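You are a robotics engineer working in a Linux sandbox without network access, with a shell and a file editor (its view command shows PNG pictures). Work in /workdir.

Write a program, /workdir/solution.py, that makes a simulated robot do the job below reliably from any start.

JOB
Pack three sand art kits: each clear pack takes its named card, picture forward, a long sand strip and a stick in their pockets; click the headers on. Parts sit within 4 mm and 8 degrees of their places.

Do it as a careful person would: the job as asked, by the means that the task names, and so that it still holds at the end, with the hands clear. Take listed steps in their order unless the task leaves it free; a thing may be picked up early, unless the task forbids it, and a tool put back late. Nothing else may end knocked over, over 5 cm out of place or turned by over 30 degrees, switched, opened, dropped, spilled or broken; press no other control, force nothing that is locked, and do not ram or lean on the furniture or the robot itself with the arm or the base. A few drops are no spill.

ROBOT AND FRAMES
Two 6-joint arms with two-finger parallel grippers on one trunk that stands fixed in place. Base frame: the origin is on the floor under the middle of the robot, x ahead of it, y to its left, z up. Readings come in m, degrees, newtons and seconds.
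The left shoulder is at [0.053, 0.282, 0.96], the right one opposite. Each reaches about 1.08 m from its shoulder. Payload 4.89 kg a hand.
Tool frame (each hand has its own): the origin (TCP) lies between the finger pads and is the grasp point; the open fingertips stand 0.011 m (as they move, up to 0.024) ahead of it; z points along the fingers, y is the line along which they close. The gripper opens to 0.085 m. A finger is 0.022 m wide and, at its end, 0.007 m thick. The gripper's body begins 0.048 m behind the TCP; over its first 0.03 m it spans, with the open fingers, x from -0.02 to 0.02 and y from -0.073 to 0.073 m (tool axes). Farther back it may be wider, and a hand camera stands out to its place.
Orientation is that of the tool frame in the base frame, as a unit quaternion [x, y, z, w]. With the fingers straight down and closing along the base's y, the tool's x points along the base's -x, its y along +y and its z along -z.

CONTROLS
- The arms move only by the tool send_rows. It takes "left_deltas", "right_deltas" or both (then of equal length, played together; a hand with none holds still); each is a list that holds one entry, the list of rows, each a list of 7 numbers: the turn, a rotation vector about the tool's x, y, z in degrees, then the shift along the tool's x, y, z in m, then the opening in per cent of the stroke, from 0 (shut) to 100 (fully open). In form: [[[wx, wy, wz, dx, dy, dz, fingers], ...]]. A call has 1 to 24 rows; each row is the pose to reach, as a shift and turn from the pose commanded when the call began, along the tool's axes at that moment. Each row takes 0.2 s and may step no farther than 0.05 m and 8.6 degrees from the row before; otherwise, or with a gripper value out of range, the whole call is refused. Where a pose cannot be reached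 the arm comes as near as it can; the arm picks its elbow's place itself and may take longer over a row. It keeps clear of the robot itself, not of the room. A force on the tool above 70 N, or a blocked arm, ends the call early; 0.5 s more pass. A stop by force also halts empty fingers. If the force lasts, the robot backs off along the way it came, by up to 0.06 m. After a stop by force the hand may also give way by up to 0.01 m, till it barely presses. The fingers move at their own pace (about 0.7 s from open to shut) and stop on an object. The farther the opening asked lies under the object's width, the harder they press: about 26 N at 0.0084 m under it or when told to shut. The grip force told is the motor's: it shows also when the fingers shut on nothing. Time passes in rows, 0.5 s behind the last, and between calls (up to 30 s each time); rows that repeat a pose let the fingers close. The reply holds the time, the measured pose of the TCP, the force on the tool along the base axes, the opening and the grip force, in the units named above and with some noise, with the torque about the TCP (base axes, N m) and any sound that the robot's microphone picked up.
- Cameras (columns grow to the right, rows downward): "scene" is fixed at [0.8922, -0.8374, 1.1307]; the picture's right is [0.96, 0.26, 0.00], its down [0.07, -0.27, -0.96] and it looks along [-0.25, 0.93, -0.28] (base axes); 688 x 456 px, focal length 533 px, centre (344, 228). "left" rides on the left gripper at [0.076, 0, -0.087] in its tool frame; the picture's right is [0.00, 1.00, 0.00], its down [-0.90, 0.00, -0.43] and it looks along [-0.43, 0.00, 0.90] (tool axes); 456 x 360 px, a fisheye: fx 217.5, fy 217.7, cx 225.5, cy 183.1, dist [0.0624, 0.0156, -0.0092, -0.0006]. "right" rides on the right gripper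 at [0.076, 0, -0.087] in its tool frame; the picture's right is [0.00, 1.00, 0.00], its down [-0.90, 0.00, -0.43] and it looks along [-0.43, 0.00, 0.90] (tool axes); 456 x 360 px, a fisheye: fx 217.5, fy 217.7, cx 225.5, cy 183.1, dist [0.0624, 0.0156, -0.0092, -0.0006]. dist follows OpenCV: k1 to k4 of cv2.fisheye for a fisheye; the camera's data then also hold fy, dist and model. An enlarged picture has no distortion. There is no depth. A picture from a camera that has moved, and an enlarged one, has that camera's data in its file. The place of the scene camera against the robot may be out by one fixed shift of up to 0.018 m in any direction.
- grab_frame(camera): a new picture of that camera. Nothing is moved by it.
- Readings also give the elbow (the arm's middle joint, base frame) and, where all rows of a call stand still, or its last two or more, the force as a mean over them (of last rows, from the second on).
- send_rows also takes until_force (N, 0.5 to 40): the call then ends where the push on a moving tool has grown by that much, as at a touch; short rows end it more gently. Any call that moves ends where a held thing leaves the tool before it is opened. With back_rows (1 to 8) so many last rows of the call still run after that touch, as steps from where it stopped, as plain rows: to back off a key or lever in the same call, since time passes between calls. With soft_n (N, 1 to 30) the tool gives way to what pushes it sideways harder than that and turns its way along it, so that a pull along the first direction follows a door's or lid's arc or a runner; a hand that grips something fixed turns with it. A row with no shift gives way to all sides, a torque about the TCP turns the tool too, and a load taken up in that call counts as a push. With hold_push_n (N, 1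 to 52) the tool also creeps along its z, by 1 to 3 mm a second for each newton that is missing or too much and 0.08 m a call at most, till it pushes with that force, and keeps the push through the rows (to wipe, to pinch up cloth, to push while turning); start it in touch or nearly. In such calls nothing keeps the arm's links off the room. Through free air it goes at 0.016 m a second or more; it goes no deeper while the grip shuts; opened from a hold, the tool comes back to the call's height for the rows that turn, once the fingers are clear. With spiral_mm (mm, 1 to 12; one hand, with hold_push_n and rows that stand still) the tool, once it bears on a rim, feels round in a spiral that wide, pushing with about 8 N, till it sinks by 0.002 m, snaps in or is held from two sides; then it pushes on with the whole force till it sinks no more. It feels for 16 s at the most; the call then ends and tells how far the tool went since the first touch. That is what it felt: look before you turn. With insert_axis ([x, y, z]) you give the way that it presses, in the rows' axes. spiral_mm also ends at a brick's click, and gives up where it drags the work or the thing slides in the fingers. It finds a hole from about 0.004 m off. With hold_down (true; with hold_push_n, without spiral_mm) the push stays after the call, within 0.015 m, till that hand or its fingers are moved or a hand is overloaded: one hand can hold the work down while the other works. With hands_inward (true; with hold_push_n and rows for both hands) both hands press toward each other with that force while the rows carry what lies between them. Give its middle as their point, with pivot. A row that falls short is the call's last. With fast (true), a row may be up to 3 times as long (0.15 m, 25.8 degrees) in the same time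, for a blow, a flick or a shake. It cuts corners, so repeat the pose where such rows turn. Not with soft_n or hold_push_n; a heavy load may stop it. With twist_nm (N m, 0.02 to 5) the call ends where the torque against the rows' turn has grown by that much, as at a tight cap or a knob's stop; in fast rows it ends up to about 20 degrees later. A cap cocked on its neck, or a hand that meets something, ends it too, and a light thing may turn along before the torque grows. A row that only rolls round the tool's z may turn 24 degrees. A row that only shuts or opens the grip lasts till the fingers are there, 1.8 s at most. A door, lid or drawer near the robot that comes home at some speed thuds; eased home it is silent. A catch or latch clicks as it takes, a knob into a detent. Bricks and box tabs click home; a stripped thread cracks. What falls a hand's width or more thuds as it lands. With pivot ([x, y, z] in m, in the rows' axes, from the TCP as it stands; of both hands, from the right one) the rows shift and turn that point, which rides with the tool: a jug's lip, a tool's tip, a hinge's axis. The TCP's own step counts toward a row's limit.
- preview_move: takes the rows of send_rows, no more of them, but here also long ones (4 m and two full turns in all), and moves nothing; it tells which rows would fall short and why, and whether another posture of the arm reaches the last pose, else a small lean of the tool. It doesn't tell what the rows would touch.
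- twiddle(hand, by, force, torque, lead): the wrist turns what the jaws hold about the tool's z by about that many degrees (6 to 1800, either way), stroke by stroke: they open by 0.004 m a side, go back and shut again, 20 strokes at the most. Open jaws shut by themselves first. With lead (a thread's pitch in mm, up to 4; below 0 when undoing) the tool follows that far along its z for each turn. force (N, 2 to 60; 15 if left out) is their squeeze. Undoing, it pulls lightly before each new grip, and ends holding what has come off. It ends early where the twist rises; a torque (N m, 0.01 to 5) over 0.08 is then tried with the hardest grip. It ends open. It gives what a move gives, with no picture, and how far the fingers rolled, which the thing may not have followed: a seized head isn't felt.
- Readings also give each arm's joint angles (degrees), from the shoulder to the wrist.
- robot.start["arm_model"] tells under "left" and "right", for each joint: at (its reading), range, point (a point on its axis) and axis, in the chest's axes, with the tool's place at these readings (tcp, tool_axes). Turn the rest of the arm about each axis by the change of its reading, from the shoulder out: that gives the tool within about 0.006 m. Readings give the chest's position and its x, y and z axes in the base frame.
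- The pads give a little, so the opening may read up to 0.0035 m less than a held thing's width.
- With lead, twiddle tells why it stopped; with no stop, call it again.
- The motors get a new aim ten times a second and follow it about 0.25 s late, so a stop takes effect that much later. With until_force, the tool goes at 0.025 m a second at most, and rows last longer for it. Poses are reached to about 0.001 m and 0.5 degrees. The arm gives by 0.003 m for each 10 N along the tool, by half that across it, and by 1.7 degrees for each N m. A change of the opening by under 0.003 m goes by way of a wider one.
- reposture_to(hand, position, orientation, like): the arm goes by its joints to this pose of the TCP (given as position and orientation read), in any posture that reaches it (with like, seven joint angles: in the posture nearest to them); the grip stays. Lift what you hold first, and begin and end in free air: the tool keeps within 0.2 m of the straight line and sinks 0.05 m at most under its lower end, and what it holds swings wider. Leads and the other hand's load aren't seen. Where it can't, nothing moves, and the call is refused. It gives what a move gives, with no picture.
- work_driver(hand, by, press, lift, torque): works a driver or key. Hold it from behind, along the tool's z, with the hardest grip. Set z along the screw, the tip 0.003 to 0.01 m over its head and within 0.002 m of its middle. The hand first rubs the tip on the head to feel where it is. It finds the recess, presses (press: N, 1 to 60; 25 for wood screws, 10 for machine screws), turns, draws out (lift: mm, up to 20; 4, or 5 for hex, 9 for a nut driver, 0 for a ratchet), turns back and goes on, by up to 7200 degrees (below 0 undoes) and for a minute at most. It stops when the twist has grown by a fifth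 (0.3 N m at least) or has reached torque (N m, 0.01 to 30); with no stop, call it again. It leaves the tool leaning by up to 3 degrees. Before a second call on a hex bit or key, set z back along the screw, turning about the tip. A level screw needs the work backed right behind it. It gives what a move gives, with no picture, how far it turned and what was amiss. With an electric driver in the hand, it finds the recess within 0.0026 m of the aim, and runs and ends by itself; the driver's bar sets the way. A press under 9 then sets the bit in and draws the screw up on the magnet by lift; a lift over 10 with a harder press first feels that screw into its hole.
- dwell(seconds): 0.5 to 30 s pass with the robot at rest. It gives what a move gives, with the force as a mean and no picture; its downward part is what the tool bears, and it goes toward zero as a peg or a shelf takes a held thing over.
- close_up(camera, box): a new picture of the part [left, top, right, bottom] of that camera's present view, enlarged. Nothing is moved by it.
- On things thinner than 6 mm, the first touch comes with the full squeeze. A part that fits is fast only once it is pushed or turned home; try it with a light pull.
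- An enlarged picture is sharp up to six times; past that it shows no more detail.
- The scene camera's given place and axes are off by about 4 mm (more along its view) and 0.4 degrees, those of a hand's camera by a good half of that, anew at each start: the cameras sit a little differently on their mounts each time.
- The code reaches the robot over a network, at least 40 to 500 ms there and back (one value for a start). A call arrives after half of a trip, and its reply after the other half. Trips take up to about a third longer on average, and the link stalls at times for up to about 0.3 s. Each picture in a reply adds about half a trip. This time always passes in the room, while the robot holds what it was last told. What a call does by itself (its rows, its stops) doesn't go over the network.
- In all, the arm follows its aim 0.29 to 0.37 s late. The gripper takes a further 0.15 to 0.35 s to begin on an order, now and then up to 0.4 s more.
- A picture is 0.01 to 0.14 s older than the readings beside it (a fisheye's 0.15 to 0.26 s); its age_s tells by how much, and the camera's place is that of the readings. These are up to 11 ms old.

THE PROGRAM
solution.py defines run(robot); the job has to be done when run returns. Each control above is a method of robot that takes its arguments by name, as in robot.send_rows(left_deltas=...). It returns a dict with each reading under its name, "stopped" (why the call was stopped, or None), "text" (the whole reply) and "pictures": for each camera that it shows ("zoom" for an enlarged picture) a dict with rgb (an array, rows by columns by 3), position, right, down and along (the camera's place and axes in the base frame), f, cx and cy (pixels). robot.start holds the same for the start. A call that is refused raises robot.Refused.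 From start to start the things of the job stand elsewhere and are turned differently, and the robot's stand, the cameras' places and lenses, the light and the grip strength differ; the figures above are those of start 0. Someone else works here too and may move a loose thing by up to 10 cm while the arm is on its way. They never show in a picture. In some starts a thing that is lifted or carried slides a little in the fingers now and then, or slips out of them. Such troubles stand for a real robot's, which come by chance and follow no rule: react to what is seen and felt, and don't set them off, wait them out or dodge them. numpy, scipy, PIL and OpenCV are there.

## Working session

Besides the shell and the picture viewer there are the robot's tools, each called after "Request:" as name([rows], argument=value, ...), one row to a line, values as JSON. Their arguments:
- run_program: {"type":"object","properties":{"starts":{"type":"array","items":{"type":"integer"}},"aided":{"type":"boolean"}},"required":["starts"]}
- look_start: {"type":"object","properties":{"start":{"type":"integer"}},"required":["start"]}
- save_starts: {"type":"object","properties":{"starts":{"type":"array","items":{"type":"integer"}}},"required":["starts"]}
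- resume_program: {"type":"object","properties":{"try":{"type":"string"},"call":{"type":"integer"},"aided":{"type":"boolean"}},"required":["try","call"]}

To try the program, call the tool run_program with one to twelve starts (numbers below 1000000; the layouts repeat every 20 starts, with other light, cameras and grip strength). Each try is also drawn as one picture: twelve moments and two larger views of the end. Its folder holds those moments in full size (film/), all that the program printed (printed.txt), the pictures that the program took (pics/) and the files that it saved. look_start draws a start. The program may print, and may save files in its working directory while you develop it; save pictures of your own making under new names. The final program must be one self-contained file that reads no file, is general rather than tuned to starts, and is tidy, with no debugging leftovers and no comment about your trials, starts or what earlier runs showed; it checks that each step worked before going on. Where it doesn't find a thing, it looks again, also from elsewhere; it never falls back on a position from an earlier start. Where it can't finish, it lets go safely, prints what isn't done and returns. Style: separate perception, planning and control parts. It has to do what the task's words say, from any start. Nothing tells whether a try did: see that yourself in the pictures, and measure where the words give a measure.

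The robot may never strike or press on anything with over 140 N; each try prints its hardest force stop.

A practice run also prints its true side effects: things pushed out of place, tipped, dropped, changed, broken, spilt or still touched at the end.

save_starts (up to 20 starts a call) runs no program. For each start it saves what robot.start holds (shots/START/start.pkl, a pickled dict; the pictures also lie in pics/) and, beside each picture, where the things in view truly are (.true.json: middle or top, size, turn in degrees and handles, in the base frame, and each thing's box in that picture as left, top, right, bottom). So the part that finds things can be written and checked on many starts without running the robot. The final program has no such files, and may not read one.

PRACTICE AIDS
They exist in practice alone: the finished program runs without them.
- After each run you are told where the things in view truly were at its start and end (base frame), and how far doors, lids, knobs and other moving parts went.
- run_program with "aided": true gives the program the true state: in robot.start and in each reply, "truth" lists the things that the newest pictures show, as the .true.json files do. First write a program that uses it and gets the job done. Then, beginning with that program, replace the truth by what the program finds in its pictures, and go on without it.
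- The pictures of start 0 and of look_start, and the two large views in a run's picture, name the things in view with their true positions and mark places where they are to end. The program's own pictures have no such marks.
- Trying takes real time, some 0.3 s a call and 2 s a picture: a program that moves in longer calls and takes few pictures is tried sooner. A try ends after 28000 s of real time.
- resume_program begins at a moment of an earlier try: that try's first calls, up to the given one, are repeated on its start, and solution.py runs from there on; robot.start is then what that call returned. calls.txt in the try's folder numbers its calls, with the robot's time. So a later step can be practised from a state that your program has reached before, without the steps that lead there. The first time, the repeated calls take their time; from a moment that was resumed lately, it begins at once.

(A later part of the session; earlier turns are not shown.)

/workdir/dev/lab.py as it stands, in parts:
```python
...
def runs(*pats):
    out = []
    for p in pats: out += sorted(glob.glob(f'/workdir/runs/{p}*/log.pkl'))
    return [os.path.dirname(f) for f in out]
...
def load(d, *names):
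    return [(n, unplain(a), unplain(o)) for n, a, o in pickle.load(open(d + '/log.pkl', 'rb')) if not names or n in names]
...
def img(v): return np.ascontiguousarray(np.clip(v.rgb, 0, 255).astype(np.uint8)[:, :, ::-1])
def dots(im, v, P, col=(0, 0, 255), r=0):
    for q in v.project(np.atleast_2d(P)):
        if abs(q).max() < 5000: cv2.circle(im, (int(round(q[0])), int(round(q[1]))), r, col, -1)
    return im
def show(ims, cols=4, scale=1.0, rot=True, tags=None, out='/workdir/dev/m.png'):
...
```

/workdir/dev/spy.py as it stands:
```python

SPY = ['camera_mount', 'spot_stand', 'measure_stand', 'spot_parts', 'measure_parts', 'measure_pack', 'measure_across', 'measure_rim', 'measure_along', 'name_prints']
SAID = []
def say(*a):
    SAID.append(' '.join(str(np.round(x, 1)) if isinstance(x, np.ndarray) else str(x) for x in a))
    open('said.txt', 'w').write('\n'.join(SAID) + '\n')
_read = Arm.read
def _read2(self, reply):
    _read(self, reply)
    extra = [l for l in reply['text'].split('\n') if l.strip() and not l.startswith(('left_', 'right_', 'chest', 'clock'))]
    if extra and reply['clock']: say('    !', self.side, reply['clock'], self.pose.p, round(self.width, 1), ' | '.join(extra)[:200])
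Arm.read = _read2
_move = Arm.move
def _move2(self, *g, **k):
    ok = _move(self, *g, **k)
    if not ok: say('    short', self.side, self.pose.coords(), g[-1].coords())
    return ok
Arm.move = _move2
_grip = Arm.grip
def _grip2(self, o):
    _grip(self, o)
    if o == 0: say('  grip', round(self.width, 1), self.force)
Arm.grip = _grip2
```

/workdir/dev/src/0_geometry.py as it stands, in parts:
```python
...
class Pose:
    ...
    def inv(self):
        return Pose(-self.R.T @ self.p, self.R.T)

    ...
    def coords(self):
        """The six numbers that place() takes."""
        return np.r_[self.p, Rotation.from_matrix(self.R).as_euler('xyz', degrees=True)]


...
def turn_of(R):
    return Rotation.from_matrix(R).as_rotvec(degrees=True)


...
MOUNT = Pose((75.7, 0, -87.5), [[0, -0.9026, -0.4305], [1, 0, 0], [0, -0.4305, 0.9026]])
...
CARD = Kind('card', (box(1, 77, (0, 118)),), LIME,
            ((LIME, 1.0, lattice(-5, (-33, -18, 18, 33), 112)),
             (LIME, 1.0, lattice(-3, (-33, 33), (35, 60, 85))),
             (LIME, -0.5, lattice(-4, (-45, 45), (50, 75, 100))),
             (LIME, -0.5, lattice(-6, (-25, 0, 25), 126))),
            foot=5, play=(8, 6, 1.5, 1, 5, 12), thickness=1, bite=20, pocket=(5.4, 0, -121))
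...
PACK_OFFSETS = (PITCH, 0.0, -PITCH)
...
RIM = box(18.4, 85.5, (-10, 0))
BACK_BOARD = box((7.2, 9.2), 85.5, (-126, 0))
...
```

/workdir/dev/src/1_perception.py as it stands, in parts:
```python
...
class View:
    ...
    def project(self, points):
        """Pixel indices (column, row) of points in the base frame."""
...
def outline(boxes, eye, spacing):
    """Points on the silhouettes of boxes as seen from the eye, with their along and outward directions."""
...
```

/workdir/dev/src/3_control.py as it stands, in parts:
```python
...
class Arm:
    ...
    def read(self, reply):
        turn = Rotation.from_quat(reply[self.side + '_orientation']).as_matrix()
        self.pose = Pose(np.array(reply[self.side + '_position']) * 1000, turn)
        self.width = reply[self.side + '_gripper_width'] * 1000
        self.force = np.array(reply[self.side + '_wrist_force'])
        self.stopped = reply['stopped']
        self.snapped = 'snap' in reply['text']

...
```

```bash
cd /workdir; cat runs/013_start1/said.txt | cut -c1-150; wc -l dev/src/*; cat > dev/ov.py <<'E'
exec(open('/workdir/dev/lab.py').read())
def overlay(name,a):
    v=a[0]; im=img(v); f=globals()[name]; f(*a); p,q=f.dbg
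    boxes={'measure_pack':[BACK_BOARD+(0,y,0) for y in PACK_OFFSETS],'measure_rim':[b+(0,y,0) for y in PACK_OFFSETS for b in (RIM,BACK_BOARD)]}.get(name) or a[1].boxes
    dots(im,v,p@outline(boxes,p.inv()@v.camera.p,2.5)[0])
    return im,(a[-1].inv()@p).coords(),q
if __name__=='__main__':
    ims=[];tags=[]
    for d in runs(sys.argv[1]):
        for n,a,o in load(d,*sys.argv[2].split(',')):
            im,c,q=overlay(n,a); print(len(ims),n,c,round(q,2)); ims.append(im); tags.append(f'{len(ims)-1} {n[8:]} {q:.2f}')
    sel=[int(x) for x in sys.argv[5:]] or range(len(ims))
    show([ims[i] for i in sel],int(sys.argv[3]),float(sys.argv[4]),tags=[tags[i] for i in sel])
E
python3 dev/ov.py 013 measure_pack,measure_across,measure_rim,measure_along 4 0.85 0 3 1 2 12 15 13 14 18 21 19 20 24 27 25 26
```

```text
    ! left 1.9 [ 598.   230.7 1142. ] 85.3 left joints allow a turn about the tool's z of: [180.0, -160.0]
    ! left 5.7 [ 591.1  399.4 1116.5] 85.3 left joints allow a turn about the tool's z of: [160.0, -180.0]
    ! right 7.7 [ 599.3 -229.8 1142.3] 85.1 right joints allow a turn about the tool's z of: [160.0, -180.0]
    ! right 11.4 [ 588.7 -400.3 1116.2] 85.1 right joints allow a turn about the tool's z of: [180.0, -160.0]
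    ! left 19.1 [ 591.3  101.1 1002.5] 85.3 left joints allow a turn about the tool's z of: [200.0, -150.0]
    ! left 22.5 [ 638.3  105.4 1020.8] 85.3 left joints allow a turn about the tool's z of: [190.0, -150.0]
    ! left 27.2 [ 590.4  399.7 1118.3] 85.3 left joints allow a turn about the tool's z of: [160.0, -180.0]
    ! right 31.1 [ 591.   101.3 1002.3] 85.1 right joints allow a turn about the tool's z of: [140.0, -200.0]
    ! right 34.6 [ 639.4  105.7 1021. ] 85.1 right joints allow a turn about the tool's z of: [150.0, -200.0]
    ! right 40.5 [ 591.8 -400.1 1116.7] 85.1 right joints allow a turn about the tool's z of: [180.0, -160.0]
    ! left 42.9 [ 600.2  230.  1142.2] 85.3 left joints allow a turn about the tool's z of: [180.0, -160.0]
    ! left 46.3 [536.9 371.9 965.6] 85.3 left joints allow a turn about the tool's z of: [180.0, -170.0]
    ! left 49.2 [584.8 290.1 965.3] 85.3 left joints allow a turn about the tool's z of: [220.0, -120.0]
card 0 cost 0
    ! left 57.0 [ 701.5  411.1 1031.7] 23.1 left joints allow a turn about the tool's z of: [80.0, -260.0]
    ! left 58.8 [ 712.   421.2 1038.3] 23.1 left joints allow a turn about the tool's z of: [70.0, -270.0]
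    ! left 61.2 [713.5 422.  926.5] 23.1 left joints allow a turn about the tool's z of: [70.0, -270.0]
    ! left 62.6 [713.  422.5 926.4] 23.1 left joints allow a turn about the tool's z of: [70.0, -270.0]
    ! left 64.0 [712.  421.9 926.5] 23.1 left joints allow a turn about the tool's z of: [70.0, -270.0]
    ! left 65.3 [713.2 421.6 926.5] 23.1 left joints allow a turn about the tool's z of: [70.0, -270.0]
    ! left 66.7 [713.2 421.6 926.4] 23.1 left joints allow a turn about the tool's z of: [70.0, -270.0]
    ! left 69.3 [713.  421.9 886.6] 23.1 left joints allow a turn about the tool's z of: [70.0, -270.0]
    ! left 71.3 [712.8 421.9 886.7] 1.1 left joints allow a turn about the tool's z of: [70.0, -270.0]
  grip 1.1 [-0.7 -0.2 -0.4]
    ! left 73.7 [712.4 421.6 936.3] 1.1 left joints allow a turn about the tool's z of: [70.0, -270.0]
    ! left 75.7 [ 712.8  422.2 1039. ] 1.1 left joints allow a turn about the tool's z of: [70.0, -270.0]
    ! left 78.3 [ 685.5  213.  1038.1] 1.1 left joints allow a turn about the tool's z of: [90.0, -260.0]
    ! right 83.5 [593.5 210.2 914.4] 85.1 right joints allow a turn about the tool's z of: [140.0, -200.0]
    ! left 87.7 [ 704.   214.4 1017.6] 1.1 left joints allow a turn about the tool's z of: [90.0, -260.0]
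    ! left 89.1 [ 703.9  214.3 1017.7] 1.1 left joints allow a turn about the tool's z of: [90.0, -260.0]
    ! left 90.5 [ 704.6  214.8 1017.8] 1.1 left joints allow a turn about the tool's z of: [90.0, -260.0]
    ! left 91.9 [ 704.6  214.8 1017.9] 1.1 left joints allow a turn about the tool's z of: [90.0, -260.0]
    ! left 93.3 [ 704.6  214.8 1017.9] 1.1 left joints allow a turn about the tool's z of: [90.0, -260.0]
    ! left 94.7 [ 703.9  214.1 1018. ] 1.1 left joints allow a turn about the tool's z of: [90.0, -260.0]
  miss [-0.  -1.   0.2 -0.4 -0.2 -0.1]
    ! left 97.4 [ 704.6  214.8 1017.9] 1.1 left joints allow a turn about the tool's z of: [90.0, -260.0]
    ! left 98.8 [ 704.1  214.3 1017.9] 1.1 left joints allow a turn about the tool's z of: [90.0, -260.0]
    ! left 100.2 [ 704.5  214.8 1017.9] 1.1 left joints allow a turn about the tool's z of: [90.0, -260.0]
    ! left 101.6 [ 704.5  214.7 1018. ] 1.1 left joints allow a turn about the tool's z of: [90.0, -260.0]
    ! left 103.0 [ 703.7  213.9 1017.9] 1.1 left joints allow a turn about the tool's z of: [90.0, -260.0]
  miss [-0.8 -0.4  0.   0.1  0.  -0.1]
    ! left 107.0 [ 704.8  213.3 1004.5] 1.1 left joints allow a turn about the tool's z of: [90.0, -260.0]
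  sink 9 9.4 [-0.5 -0.9  0.3] False
    ! left 112.2 [707.9 213.3 921.1] 1.1 left joints allow a turn about the tool's z of: [90.0, -260.0]
  sink 93.1 92.9 [-0.3 -0.5  0.1] False
    ! left 114.0 [707.8 213.3 921.2] 18.0 left joints allow a turn about the tool's z of: [90.0, -260.0]
    ! left 116.2 [705.8 213.4 970.6] 18.0 left joints allow a turn about the tool's z of: [90.0, -260.0]
    ! right 122.0 [ 590.1 -399.7 1116.5] 85.1 right joints allow a turn about the tool's z of: [180.0, -160.0]
card 2 cost 0
    ! left 125.0 [ 655.2  501.  1038.2] 22.6 left joints allow a turn about the tool's z of: [60.0, -280.0]
    ! left 127.4 [656.6 499.7 925.2] 22.6 left joints allow a turn about the tool's z of: [60.0, -280.0]
    ! left 128.8 [657.4 500.4 926.3] 22.6 left joints allow a turn about the tool's z of: [60.0, -280.0]
    ! left 130.2 [655.9 500.7 926.3] 22.6 left joints allow a turn about the tool's z of: [60.0, -280.0]
    ! left 131.6 [657.4 500.2 925.4] 22.6 left joints allow a turn about the tool's z of: [60.0, -280.0]
    ! left 133.0 [657.4 500.5 926.2] 22.6 left joints allow a turn about the tool's z of: [60.0, -280.0]
    ! left 134.4 [656.7 499.7 926.4] 22.6 left joints allow a turn about the tool's z of: [60.0, -280.0]
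    ! left 137.0 [656.3 500.8 886.8] 22.6 left joints allow a turn about the tool's z of: [60.0, -280.0]
    ! left 138.8 [656.3 500.9 886.8] 1.3 left joints allow a turn about the tool's z of: [60.0, -280.0]
  grip 1.3 [0.1 0.8 0.2]
    ! left 141.2 [656.5 500.  934.5] 1.3 left joints allow a turn about the tool's z of: [60.0, -280.0]
    ! left 143.2 [ 656.9  500.2 1039. ] 1.3 left joints allow a turn about the tool's z of: [60.0, -280.0]
    ! left 147.2 [ 684.8   18.5 1038.6] 1.3 left joints allow a turn about the tool's z of: [100.0, -240.0]
    ! right 151.6 [591.7  16.1 914.4] 85.1 right joints allow a turn about the tool's z of: [150.0, -190.0]
    ! left 155.4 [ 704.4   20.4 1017.4] 1.3 left joints allow a turn about the tool's z of: [100.0, -240.0]
    ! left 156.8 [ 703.7   19.6 1018.4] 1.3 left joints allow a turn about the tool's z of: [100.0, -240.0]
    ! left 158.2 [ 703.8   19.9 1017.3] 1.3 left joints allow a turn about the tool's z of: [100.0, -240.0]
  miss [-0.3 -1.  -0.4 -0.1 -0.1  0.1]
    ! left 160.8 [ 704.6   20.4 1018.1] 1.3 left joints allow a turn about the tool's z of: [100.0, -240.0]
    ! left 162.2 [ 704.5   20.4 1018.1] 1.3 left joints allow a turn about the tool's z of: [100.0, -240.0]
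    ! left 163.6 [ 704.5   20.2 1017.4] 1.3 left joints allow a turn about the tool's z of: [100.0, -240.0]
    ! left 164.9 [ 703.7   21.  1018.4] 1.3 left joints allow a turn about the tool's z of: [100.0, -240.0]
    ! left 166.4 [ 703.8   21.  1017.3] 1.3 left joints allow a turn about the tool's z of: [100.0, -240.0]
  miss [-0.1  0.2 -0.5 -0.2 -0.1  0.1]
    ! left 170.4 [ 704.7   20.8 1004.7] 1.3 left joints allow a turn about the tool's z of: [100.0, -240.0]
  sink 9 9.1 [ 1.   0.6 -0.7] False
    ! left 175.6 [707.4  21.2 920.4] 1.3 left joints allow a turn about the tool's z of: [100.0, -240.0]
  sink 93.1 93.5 [-0.1 -0.2  0.4] False
    ! left 177.4 [707.4  21.2 920.5] 18.0 left joints allow a turn about the tool's z of: [100.0, -240.0]
    ! left 179.6 [706.2  20.7 970.8] 18.0 left joints allow a turn about the tool's z of: [100.0, -240.0]
    ! left 184.4 [ 589.1  399.5 1117.5] 85.0 left joints allow a turn about the tool's z of: [160.0, -180.0]
    ! right 188.0 [ 596.6 -230.1 1142.2] 85.1 right joints allow a turn about the tool's z of: [160.0, -180.0]
    ! right 192.3 [597.8 -15.6 903.8] 85.1 right joints allow a turn about the tool's z of: [100.0, -240.0]
    ! right 197.5 [ 591.5 -166.   903.9] 85.1 right joints allow a turn about the tool's z of: [190.0, -150.0]
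strip 0 cost 5
    ! right 203.5 [651.7 -99.8 990.2] 28.3 right joints allow a turn about the tool's z of: [250.0, -90.0]
    ! right 205.9 [ 651.6 -101.1  875.2] 28.3 right joints allow a turn about the tool's z of: [250.0, -90.0]
    ! right 207.2 [652.1 -99.5 874.1] 28.3 right joints allow a turn about the tool's z of: [250.0, -90.0]
    ! right 208.6 [652.2 -99.7 875. ] 28.3 right joints allow a turn about the tool's z of: [250.0, -90.0]
    ! right 210.0 [ 651.3 -100.2  875.1] 28.3 right joints allow a turn about the tool's z of: [250.0, -90.0]
    ! right 211.4 [ 651.1 -100.3  874.2] 28.3 right joints allow a turn about the tool's z of: [250.0, -90.0]
    ! right 212.8 [ 652.3 -100.5  875. ] 28.3 right joints allow a turn about the tool's z of: [250.0, -90.0]
    ! right 215.3 [ 652.  -100.1  836. ] 28.3 right joints allow a turn about the tool's z of: [250.0, -90.0]
    ! right 217.3 [ 652.  -100.2  836.1] 5.4 right joints allow a turn about the tool's z of: [250.0, -90.0]
  grip 5.4 [0.4 0.9 0.2]
    ! right 219.9 [ 651.7 -100.5  887.2] 5.4 right joints allow a turn about the tool's z of: [250.0, -90.0]
    ! right 221.9 [651.7 -99.3 990.8] 5.4 right joints allow a turn about the tool's z of: [250.0, -90.0]
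    ! right 225.1 [687.5 226.7 990.6] 5.4 right joints allow a turn about the tool's z of: [230.0, -120.0]
    ! left 228.7 [592.1 211.3 915.6] 85.0 left joints allow a turn about the tool's z of: [180.0, -170.0]
    ! right 232.7 [700.6 225.  968.2] 5.4 right joints allow a turn about the tool's z of: [230.0, -120.0]
    ! right 234.0 [700.9 226.3 968. ] 5.4 right joints allow a turn about the tool's z of: [230.0, -120.0]
    ! right 235.4 [700.  225.8 969.4] 5.4 right joints allow a turn about the tool's z of: [230.0, -120.0]
    ! right 237.0 [700.1 225.8 968.2] 5.4 right joints allow a turn about the tool's z of: [230.0, -120.0]
    ! right 238.4 [700.2 225.9 968.6] 5.4 right joints allow a turn about the tool's z of: [230.0, -120.0]
    ! right 239.8 [700.2 225.9 968.3] 5.4 right joints allow a turn about the tool's z of: [230.0, -120.0]
  miss [-0.2 -0.1 13.4  0.1  0.2 -0. ]
  miss [-0.2 -0.  13.4  0.2  0.2 -0. ]
  miss [-0.2 -0.1 13.3  0.1  0.2 -0. ]
    ! right 248.1 [701.6 225.5 942.1] 5.4 right joints allow a turn about the tool's z of: [230.0, -120.0]
  sink 9 8.9 [-0.1  0.6 -0.7] False
    ! right 250.4 [701.7 226.  920.9] 5.4 right joints allow a turn about the tool's z of: [230.0, -120.0]
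  sink 29.9 30.1 [-0.4  0.4  0.2] False
    ! right 252.4 [701.8 226.  920.9] 22.8 right joints allow a turn about the tool's z of: [230.0, -120.0]
    ! right 254.6 [700.  225.5 971.4] 22.8 right joints allow a turn about the tool's z of: [230.0, -120.0]
    ! left 258.8 [ 589.4  400.4 1115.1] 85.0 left joints allow a turn about the tool's z of: [160.0, -190.0]
    ! right 264.4 [602.  -33.7 971.9] 84.8 right joints allow a turn about the tool's z of: [110.0, -230.0]
    ! right 266.6 [596.9 -46.7 915.9] 84.8 right joints allow a turn about the tool's z of: [110.0, -240.0]
    ! right 271.8 [ 590.9 -196.   916.3] 84.8 right joints allow a turn about the tool's z of: [190.0, -150.0]
stick 0 cost 0
    ! right 278.2 [ 653.4 -142.2 1010.6] 25.6 right joints allow a turn about the tool's z of: [250.0, -90.0]
    ! right 280.6 [ 652.8 -143.3  897.7] 25.6 right joints allow a turn about the tool's z of: [250.0, -90.0]
    ! right 282.0 [ 653.  -143.2  897.8] 25.6 right joints allow a turn about the tool's z of: [250.0, -90.0]
    ! right 283.4 [ 652.9 -143.6  898.7] 25.6 right joints allow a turn about the tool's z of: [250.0, -90.0]
    ! right 284.8 [ 652.3 -142.5  897.6] 25.6 right joints allow a turn about the tool's z of: [250.0, -90.0]
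    ! right 286.2 [ 652.9 -143.   897.7] 25.6 right joints allow a turn about the tool's z of: [250.0, -90.0]
    ! right 288.8 [ 652.6 -143.4  857. ] 25.6 right joints allow a turn about the tool's z of: [250.0, -90.0]
    ! right 290.8 [ 652.6 -143.2  857.1] 3.1 right joints allow a turn about the tool's z of: [250.0, -90.0]
  grip 3.1 [0.2 0.2 0.5]
    ! right 293.3 [ 653.  -143.5  908.3] 3.1 right joints allow a turn about the tool's z of: [250.0, -90.0]
    ! right 295.3 [ 651.4 -143.4 1010.9] 3.1 right joints allow a turn about the tool's z of: [250.0, -90.0]
    ! right 298.5 [ 687.8  182.2 1008.9] 2.7 right joints allow a turn about the tool's z of: [230.0, -120.0]
    ! left 302.1 [592.1 210.9 916.4] 85.0 left joints allow a turn about the tool's z of: [180.0, -170.0]
    ! right 306.3 [698.2 182.5 985.8] 2.7 right joints allow a turn about the tool's z of: [230.0, -110.0]
    ! right 307.7 [697.1 182.2 985.2] 2.7 right joints allow a turn about the tool's z of: [230.0, -110.0]
    ! right 309.1 [697.2 182.  985.4] 2.7 right joints allow a turn about the tool's z of: [230.0, -120.0]
    ! right 310.4 [697.7 183.  985. ] 2.7 right joints allow a turn about the tool's z of: [230.0, -110.0]
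    ! right 311.9 [697.2 181.9 986.6] 2.7 right joints allow a turn about the tool's z of: [230.0, -120.0]
    ! right 313.3 [697.5 182.9 985. ] 2.7 right joints allow a turn about the tool's z of: [230.0, -110.0]
  miss [ 0.5 -0.1  1.3 -0.2 -0.2  0.2]
    ! right 317.4 [697.8 182.9 970.7] 2.7 right joints allow a turn about the tool's z of: [230.0, -110.0]
  sink 9 9.0 [-0.6  0.  -0.2] False
    ! right 321.0 [698.7 183.6 919.8] 2.7 right joints allow a turn about the tool's z of: [230.0, -110.0]
  sink 59.3 59.9 [0.1 0.8 0.4] False
    ! right 322.7 [699.3 182.7 919.8] 20.0 right joints allow a turn about the tool's z of: [230.0, -110.0]
    ! right 324.9 [697.7 182.8 970. ] 20.0 right joints allow a turn about the tool's z of: [230.0, -110.0]
    ! left 329.2 [ 589.2  399.7 1116.6] 85.0 left joints allow a turn about the tool's z of: [160.0, -180.0]
    ! right 333.8 [ 598.4 -232.1 1140.1] 85.3 right joints allow a turn about the tool's z of: [160.0, -180.0]
header 0 cost 0
    ! right 342.9 [ 806.6 -348.4  972.7] 19.8 right joints allow a turn about the tool's z of: [310.0, -30.0]
    ! right 344.6 [ 806.1 -349.1  961.7] 19.8 right joints allow a turn about the tool's z of: [310.0, -30.0]
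    ! right 347.0 [ 805.8 -350.1  846.1] 19.8 right joints allow a turn about the tool's z of: [310.0, -30.0]
    ! right 349.7 [ 803.7 -345.7  844.4] 19.8 right joints allow a turn about the tool's z of: [310.0, -30.0]
    ! right 351.1 [ 803.8 -346.   844.4] 19.8 right joints allow a turn about the tool's z of: [310.0, -30.0]
    ! right 352.5 [ 804.1 -346.6  844.5] 19.8 right joints allow a turn about the tool's z of: [310.0, -30.0]
    ! right 355.1 [ 805.1 -345.9  802.9] 19.8 right joints allow a turn about the tool's z of: [310.0, -30.0]
    ! right 356.9 [ 805.1 -345.9  802.8] 3.7 right joints allow a turn about the tool's z of: [310.0, -30.0]
  grip 3.7 [-0.3 -0.2  0.1]
    ! right 359.5 [ 802.8 -346.2  853.6] 3.7 right joints allow a turn about the tool's z of: [310.0, -30.0]
    ! right 361.5 [ 804.9 -346.1  961.8] 3.7 right joints allow a turn about the tool's z of: [310.0, -30.0]
    ! right 365.9 [687.7 209.1 963.4] 3.7 right joints allow a turn about the tool's z of: [230.0, -120.0]
    ! left 369.5 [590. 211. 916.] 85.0 left joints allow a turn about the tool's z of: [180.0, -170.0]
    ! right 374.0 [702.3 210.3 941.5] 3.7 right joints allow a turn about the tool's z of: [230.0, -120.0]
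    ! right 375.4 [701.8 210.3 941.7] 3.7 right joints allow a turn about the tool's z of: [230.0, -120.0]
    ! right 376.7 [702.3 210.6 942.4] 3.7 right joints allow a turn about the tool's z of: [230.0, -120.0]
    ! right 378.2 [702.4 210.5 942.4] 3.7 right joints allow a turn about the tool's z of: [230.0, -120.0]
    ! right 379.5 [700.6 210.4 942.2] 3.7 right joints allow a turn about the tool's z of: [230.0, -120.0]
    ! right 380.9 [702.3 210.3 941.9] 3.7 right joints allow a turn about the tool's z of: [230.0, -120.0]
  miss [ 0.7 -0.2 -0.1  0.1 -0.2  0. ]
    ! right 385.3 [701.8 210.3 930.2] 3.7 right joints allow a turn about the tool's z of: [230.0, -120.0] | heard: snap
  sink 11 7.8 [0.3 0.5 5.6] True
    ! right 387.5 [701.8 210.2 930.3] 20.0 right joints allow a turn about the tool's z of: [230.0, -120.0]
    ! right 389.7 [700.8 210.1 977.1] 20.0 right joints allow a turn about the tool's z of: [230.0, -120.0]
  173 dev/src/0_geometry.py
  291 dev/src/1_perception.py
  132 dev/src/2_planning.py
  392 dev/src/3_control.py
  988 total
0 measure_pack [-0.21 -0.    0.    0.    0.    0.01] 1.0
1 measure_rim [-0.54  0.76  0.47 -0.18  0.    0.  ] 0.85
2 measure_along [ 0.   -0.82 -0.12  0.27  0.    0.  ] 1.0
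3 measure_across [-0.34  0.   -0.   -0.    0.13  0.  ] 0.96
4 measure_rim [-0.9   0.86  0.52 -0.19  0.    0.  ] 0.85
5 measure_along [-0.    0.08  0.08 -0.02  0.    0.  ] 0.99
6 measure_rim [-0.97  0.86  0.52 -0.21  0.    0.  ] 0.82
7 measure_along [ 0.   -0.02 -0.1   0.01  0.   -0.  ] 0.99
8 measure_pack [-0.2   0.01  0.    0.    0.   -0.04] 1.0
9 measure_rim [-1.15 -0.11  0.05 -0.17  0.    0.  ] 0.83
10 measure_along [ 0.   -0.42 -0.44  0.11  0.    0.  ] 1.0
11 measure_across [-0.27 -0.   -0.    0.    0.21 -0.  ] 0.94
12 measure_rim [-0.12  0.06  0.09 -0.16  0.    0.  ] 0.87
13 measure_along [ 0.   -0.96  0.49 -0.02  0.    0.  ] 0.99
14 measure_rim [-0.16  0.05  0.1  -0.15  0.    0.  ] 0.84
15 measure_along [ 0.    0.28 -0.14 -0.03  0.    0.  ] 0.99
16 measure_pack [ 0.79  0.01  0.    0.    0.   -0.06] 1.0
17 measure_rim [-1.22  0.77  0.6  -0.17  0.    0.  ] 0.83
18 measure_along [0.   0.22 0.73 0.38 0.   0.  ] 0.87
19 measure_across [-1.2 -0.   0.   0.   0.   0. ] 0.39
20 measure_rim [-1.32  0.82  0.62 -0.16  0.    0.  ] 0.86
21 measure_along [ 0.    0.07 13.75  0.18  0.    0.  ] 0.81
22 measure_rim [-1.14  0.75  0.62 -0.17  0.    0.  ] 0.83
23 measure_along [ 0.    0.08 -0.01  0.06  0.    0.  ] 0.77
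24 measure_rim [-1.25  0.8   0.62 -0.17  0.    0.  ] 0.82
25 measure_along [ 0.   -0.05 -0.12 -0.06  0.    0.  ] 0.77
26 measure_pack [-0.45 -0.    0.    0.    0.    0.02] 0.97
27 measure_rim [-1.05  0.8   0.65 -0.18  0.    0.  ] 0.85
28 measure_along [0.   0.63 4.14 0.6  0.   0.  ] 0.97
29 measure_across [ 0.37 -0.    0.    0.    0.    0.  ] 0.69
30 measure_rim [-0.95  0.63  0.65 -0.17  0.    0.  ] 0.87
31 measure_along [ 0.   -0.17  1.73  0.03  0.   -0.  ] 0.97
32 measure_pack [ 0.16  0.    0.    0.    0.   -0.02] 0.98
33 measure_rim [-1.29  0.79  0.39 -0.19  0.    0.  ] 0.85
34 measure_along [-0.   -1.35 -1.63  0.22  0.    0.  ] 0.97
35 measure_across [ 0.3  -0.    0.    0.    0.   -0.15] 0.6
36 measure_rim [-0.97  0.72  0.24 -0.15  0.    0.  ] 0.89
37 measure_along [ 0.   -0.13  0.3  -0.1   0.    0.  ] 0.75
```

View /workdir/dev/m.png

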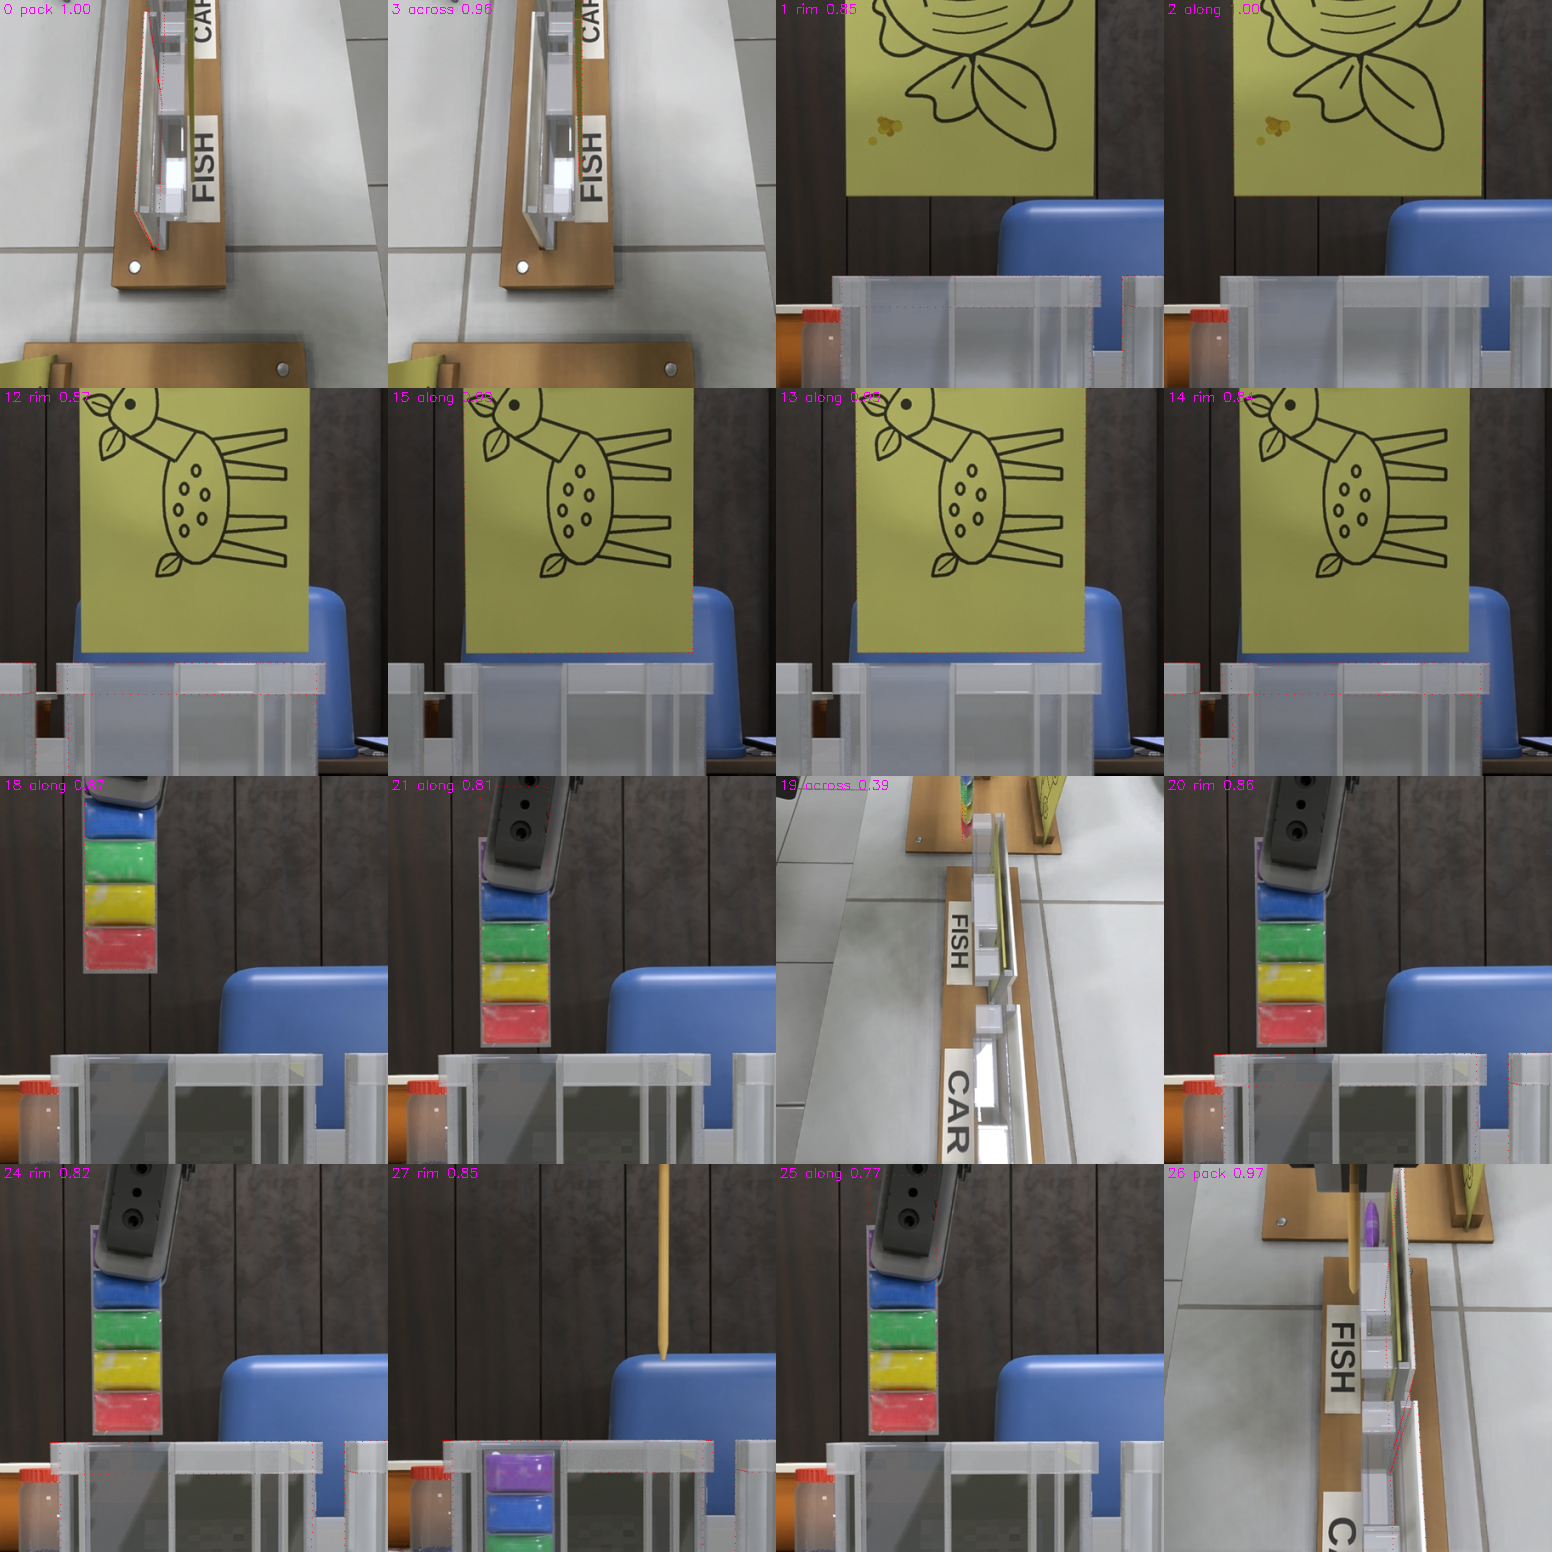

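```bash
cd /workdir; sed -i "s/'chest', 'clock'))\]/'chest', 'clock')) and 'joints allow' not in l]/" dev/spy.py; python3 - <<'E'
exec(open('dev/lab.py').read())
S=pickle.load(open(glob.glob('runs/011*/steps.pkl')[0],'rb'))
d=np.array([turn_of(s['R']@(np.c_[s['z']['right'],s['z']['down'],s['z']['along']]@MOUNT.R.T).T) for s in S]); print('quat vs axes',d.mean(0),d.std(0))
A=np.array([turn_of((np.c_[s['z']['right'],s['z']['down'],s['z']['along']]@MOUNT.R.T)@S[0]['R'].T) for s in S]); print('axes spread',A.std(0))
for s in S[:12]: print((s['cp']-S[0]['cp'])*1000,(s['p']-S[0]['cp'])*1000,s['q'])
L=load(runs('013')[0])
ims=[a[0] for n,a,o in L if n=='seated']
for n,a,o in L:
    if n=='measure_across' and a[1] is not CARD:
        im=img(a[0]); x,y=a[0].project(a[2]@[0,0,8]).astype(int); ims.append(cv2.resize(np.pad(im,((60,60),(60,60),(0,0)))[y:y+120,x:x+120],(456,456),interpolation=cv2.INTER_CUBIC))
show(ims,4,0.85)
E
```

```text
quat vs axes [-0.03 -0.05  0.01] [0.01 0.06 0.01]
axes spread [0.01 0.08 0.01]
[0. 0. 0.] [ 0.04 -1.06  0.07] [33.0, 51.0, 0.0, 66.4, 133.7, 100.3, 31.5]
[-1.32  0.07  0.09] [-1.86 -0.76 -0.03] [33.1, 50.9, 0.0, 66.7, 133.9, 100.4, 31.6]
[-0.71 -0.19  0.03] [-1.06 -0.46  0.07] [33.1, 51.0, 0.0, 66.5, 133.8, 100.4, 31.6]
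[-0.04 -0.63  0.17] [ 0.04 -0.26 -0.13] [33.1, 51.1, 0.0, 66.2, 133.6, 100.3, 31.6]
[-0.87 -0.79 -0.65] [-1.16 -0.16 -0.93] [33.1, 51.0, 0.0, 66.5, 133.9, 100.4, 31.6]
[ 0.2  -0.63 -0.5 ] [-0.26 -0.16 -0.93] [33.1, 51.2, 0.0, 66.3, 133.7, 100.3, 31.6]
[-0.9  -0.86 -0.26] [-1.06 -0.36 -0.93] [33.1, 51.0, 0.0, 66.5, 133.9, 100.4, 31.6]
[-0.5   0.38  0.54] [-0.46  0.94  0.17] [33.2, 51.1, 0.0, 66.1, 133.5, 100.4, 31.7]
[-2.45 -2.17 -0.4 ] [-2.96 -1.76  0.17] [33.1, 50.7, 0.0, 67.1, 134.1, 100.3, 31.6]
[-0.61 -0.49 -0.09] [-1.36 -0.26  0.07] [33.1, 50.9, 0.0, 66.5, 133.8, 100.4, 31.6]
[ 1.42 -1.55 -0.57] [ 1.04 -0.66  0.07] [33.0, 51.1, 0.0, 66.2, 133.6, 100.3, 31.5]
[ 1.36 -0.14  0.27] [0.54 0.34 0.07] [33.1, 51.2, 0.0, 66.0, 133.5, 100.3, 31.6]
```

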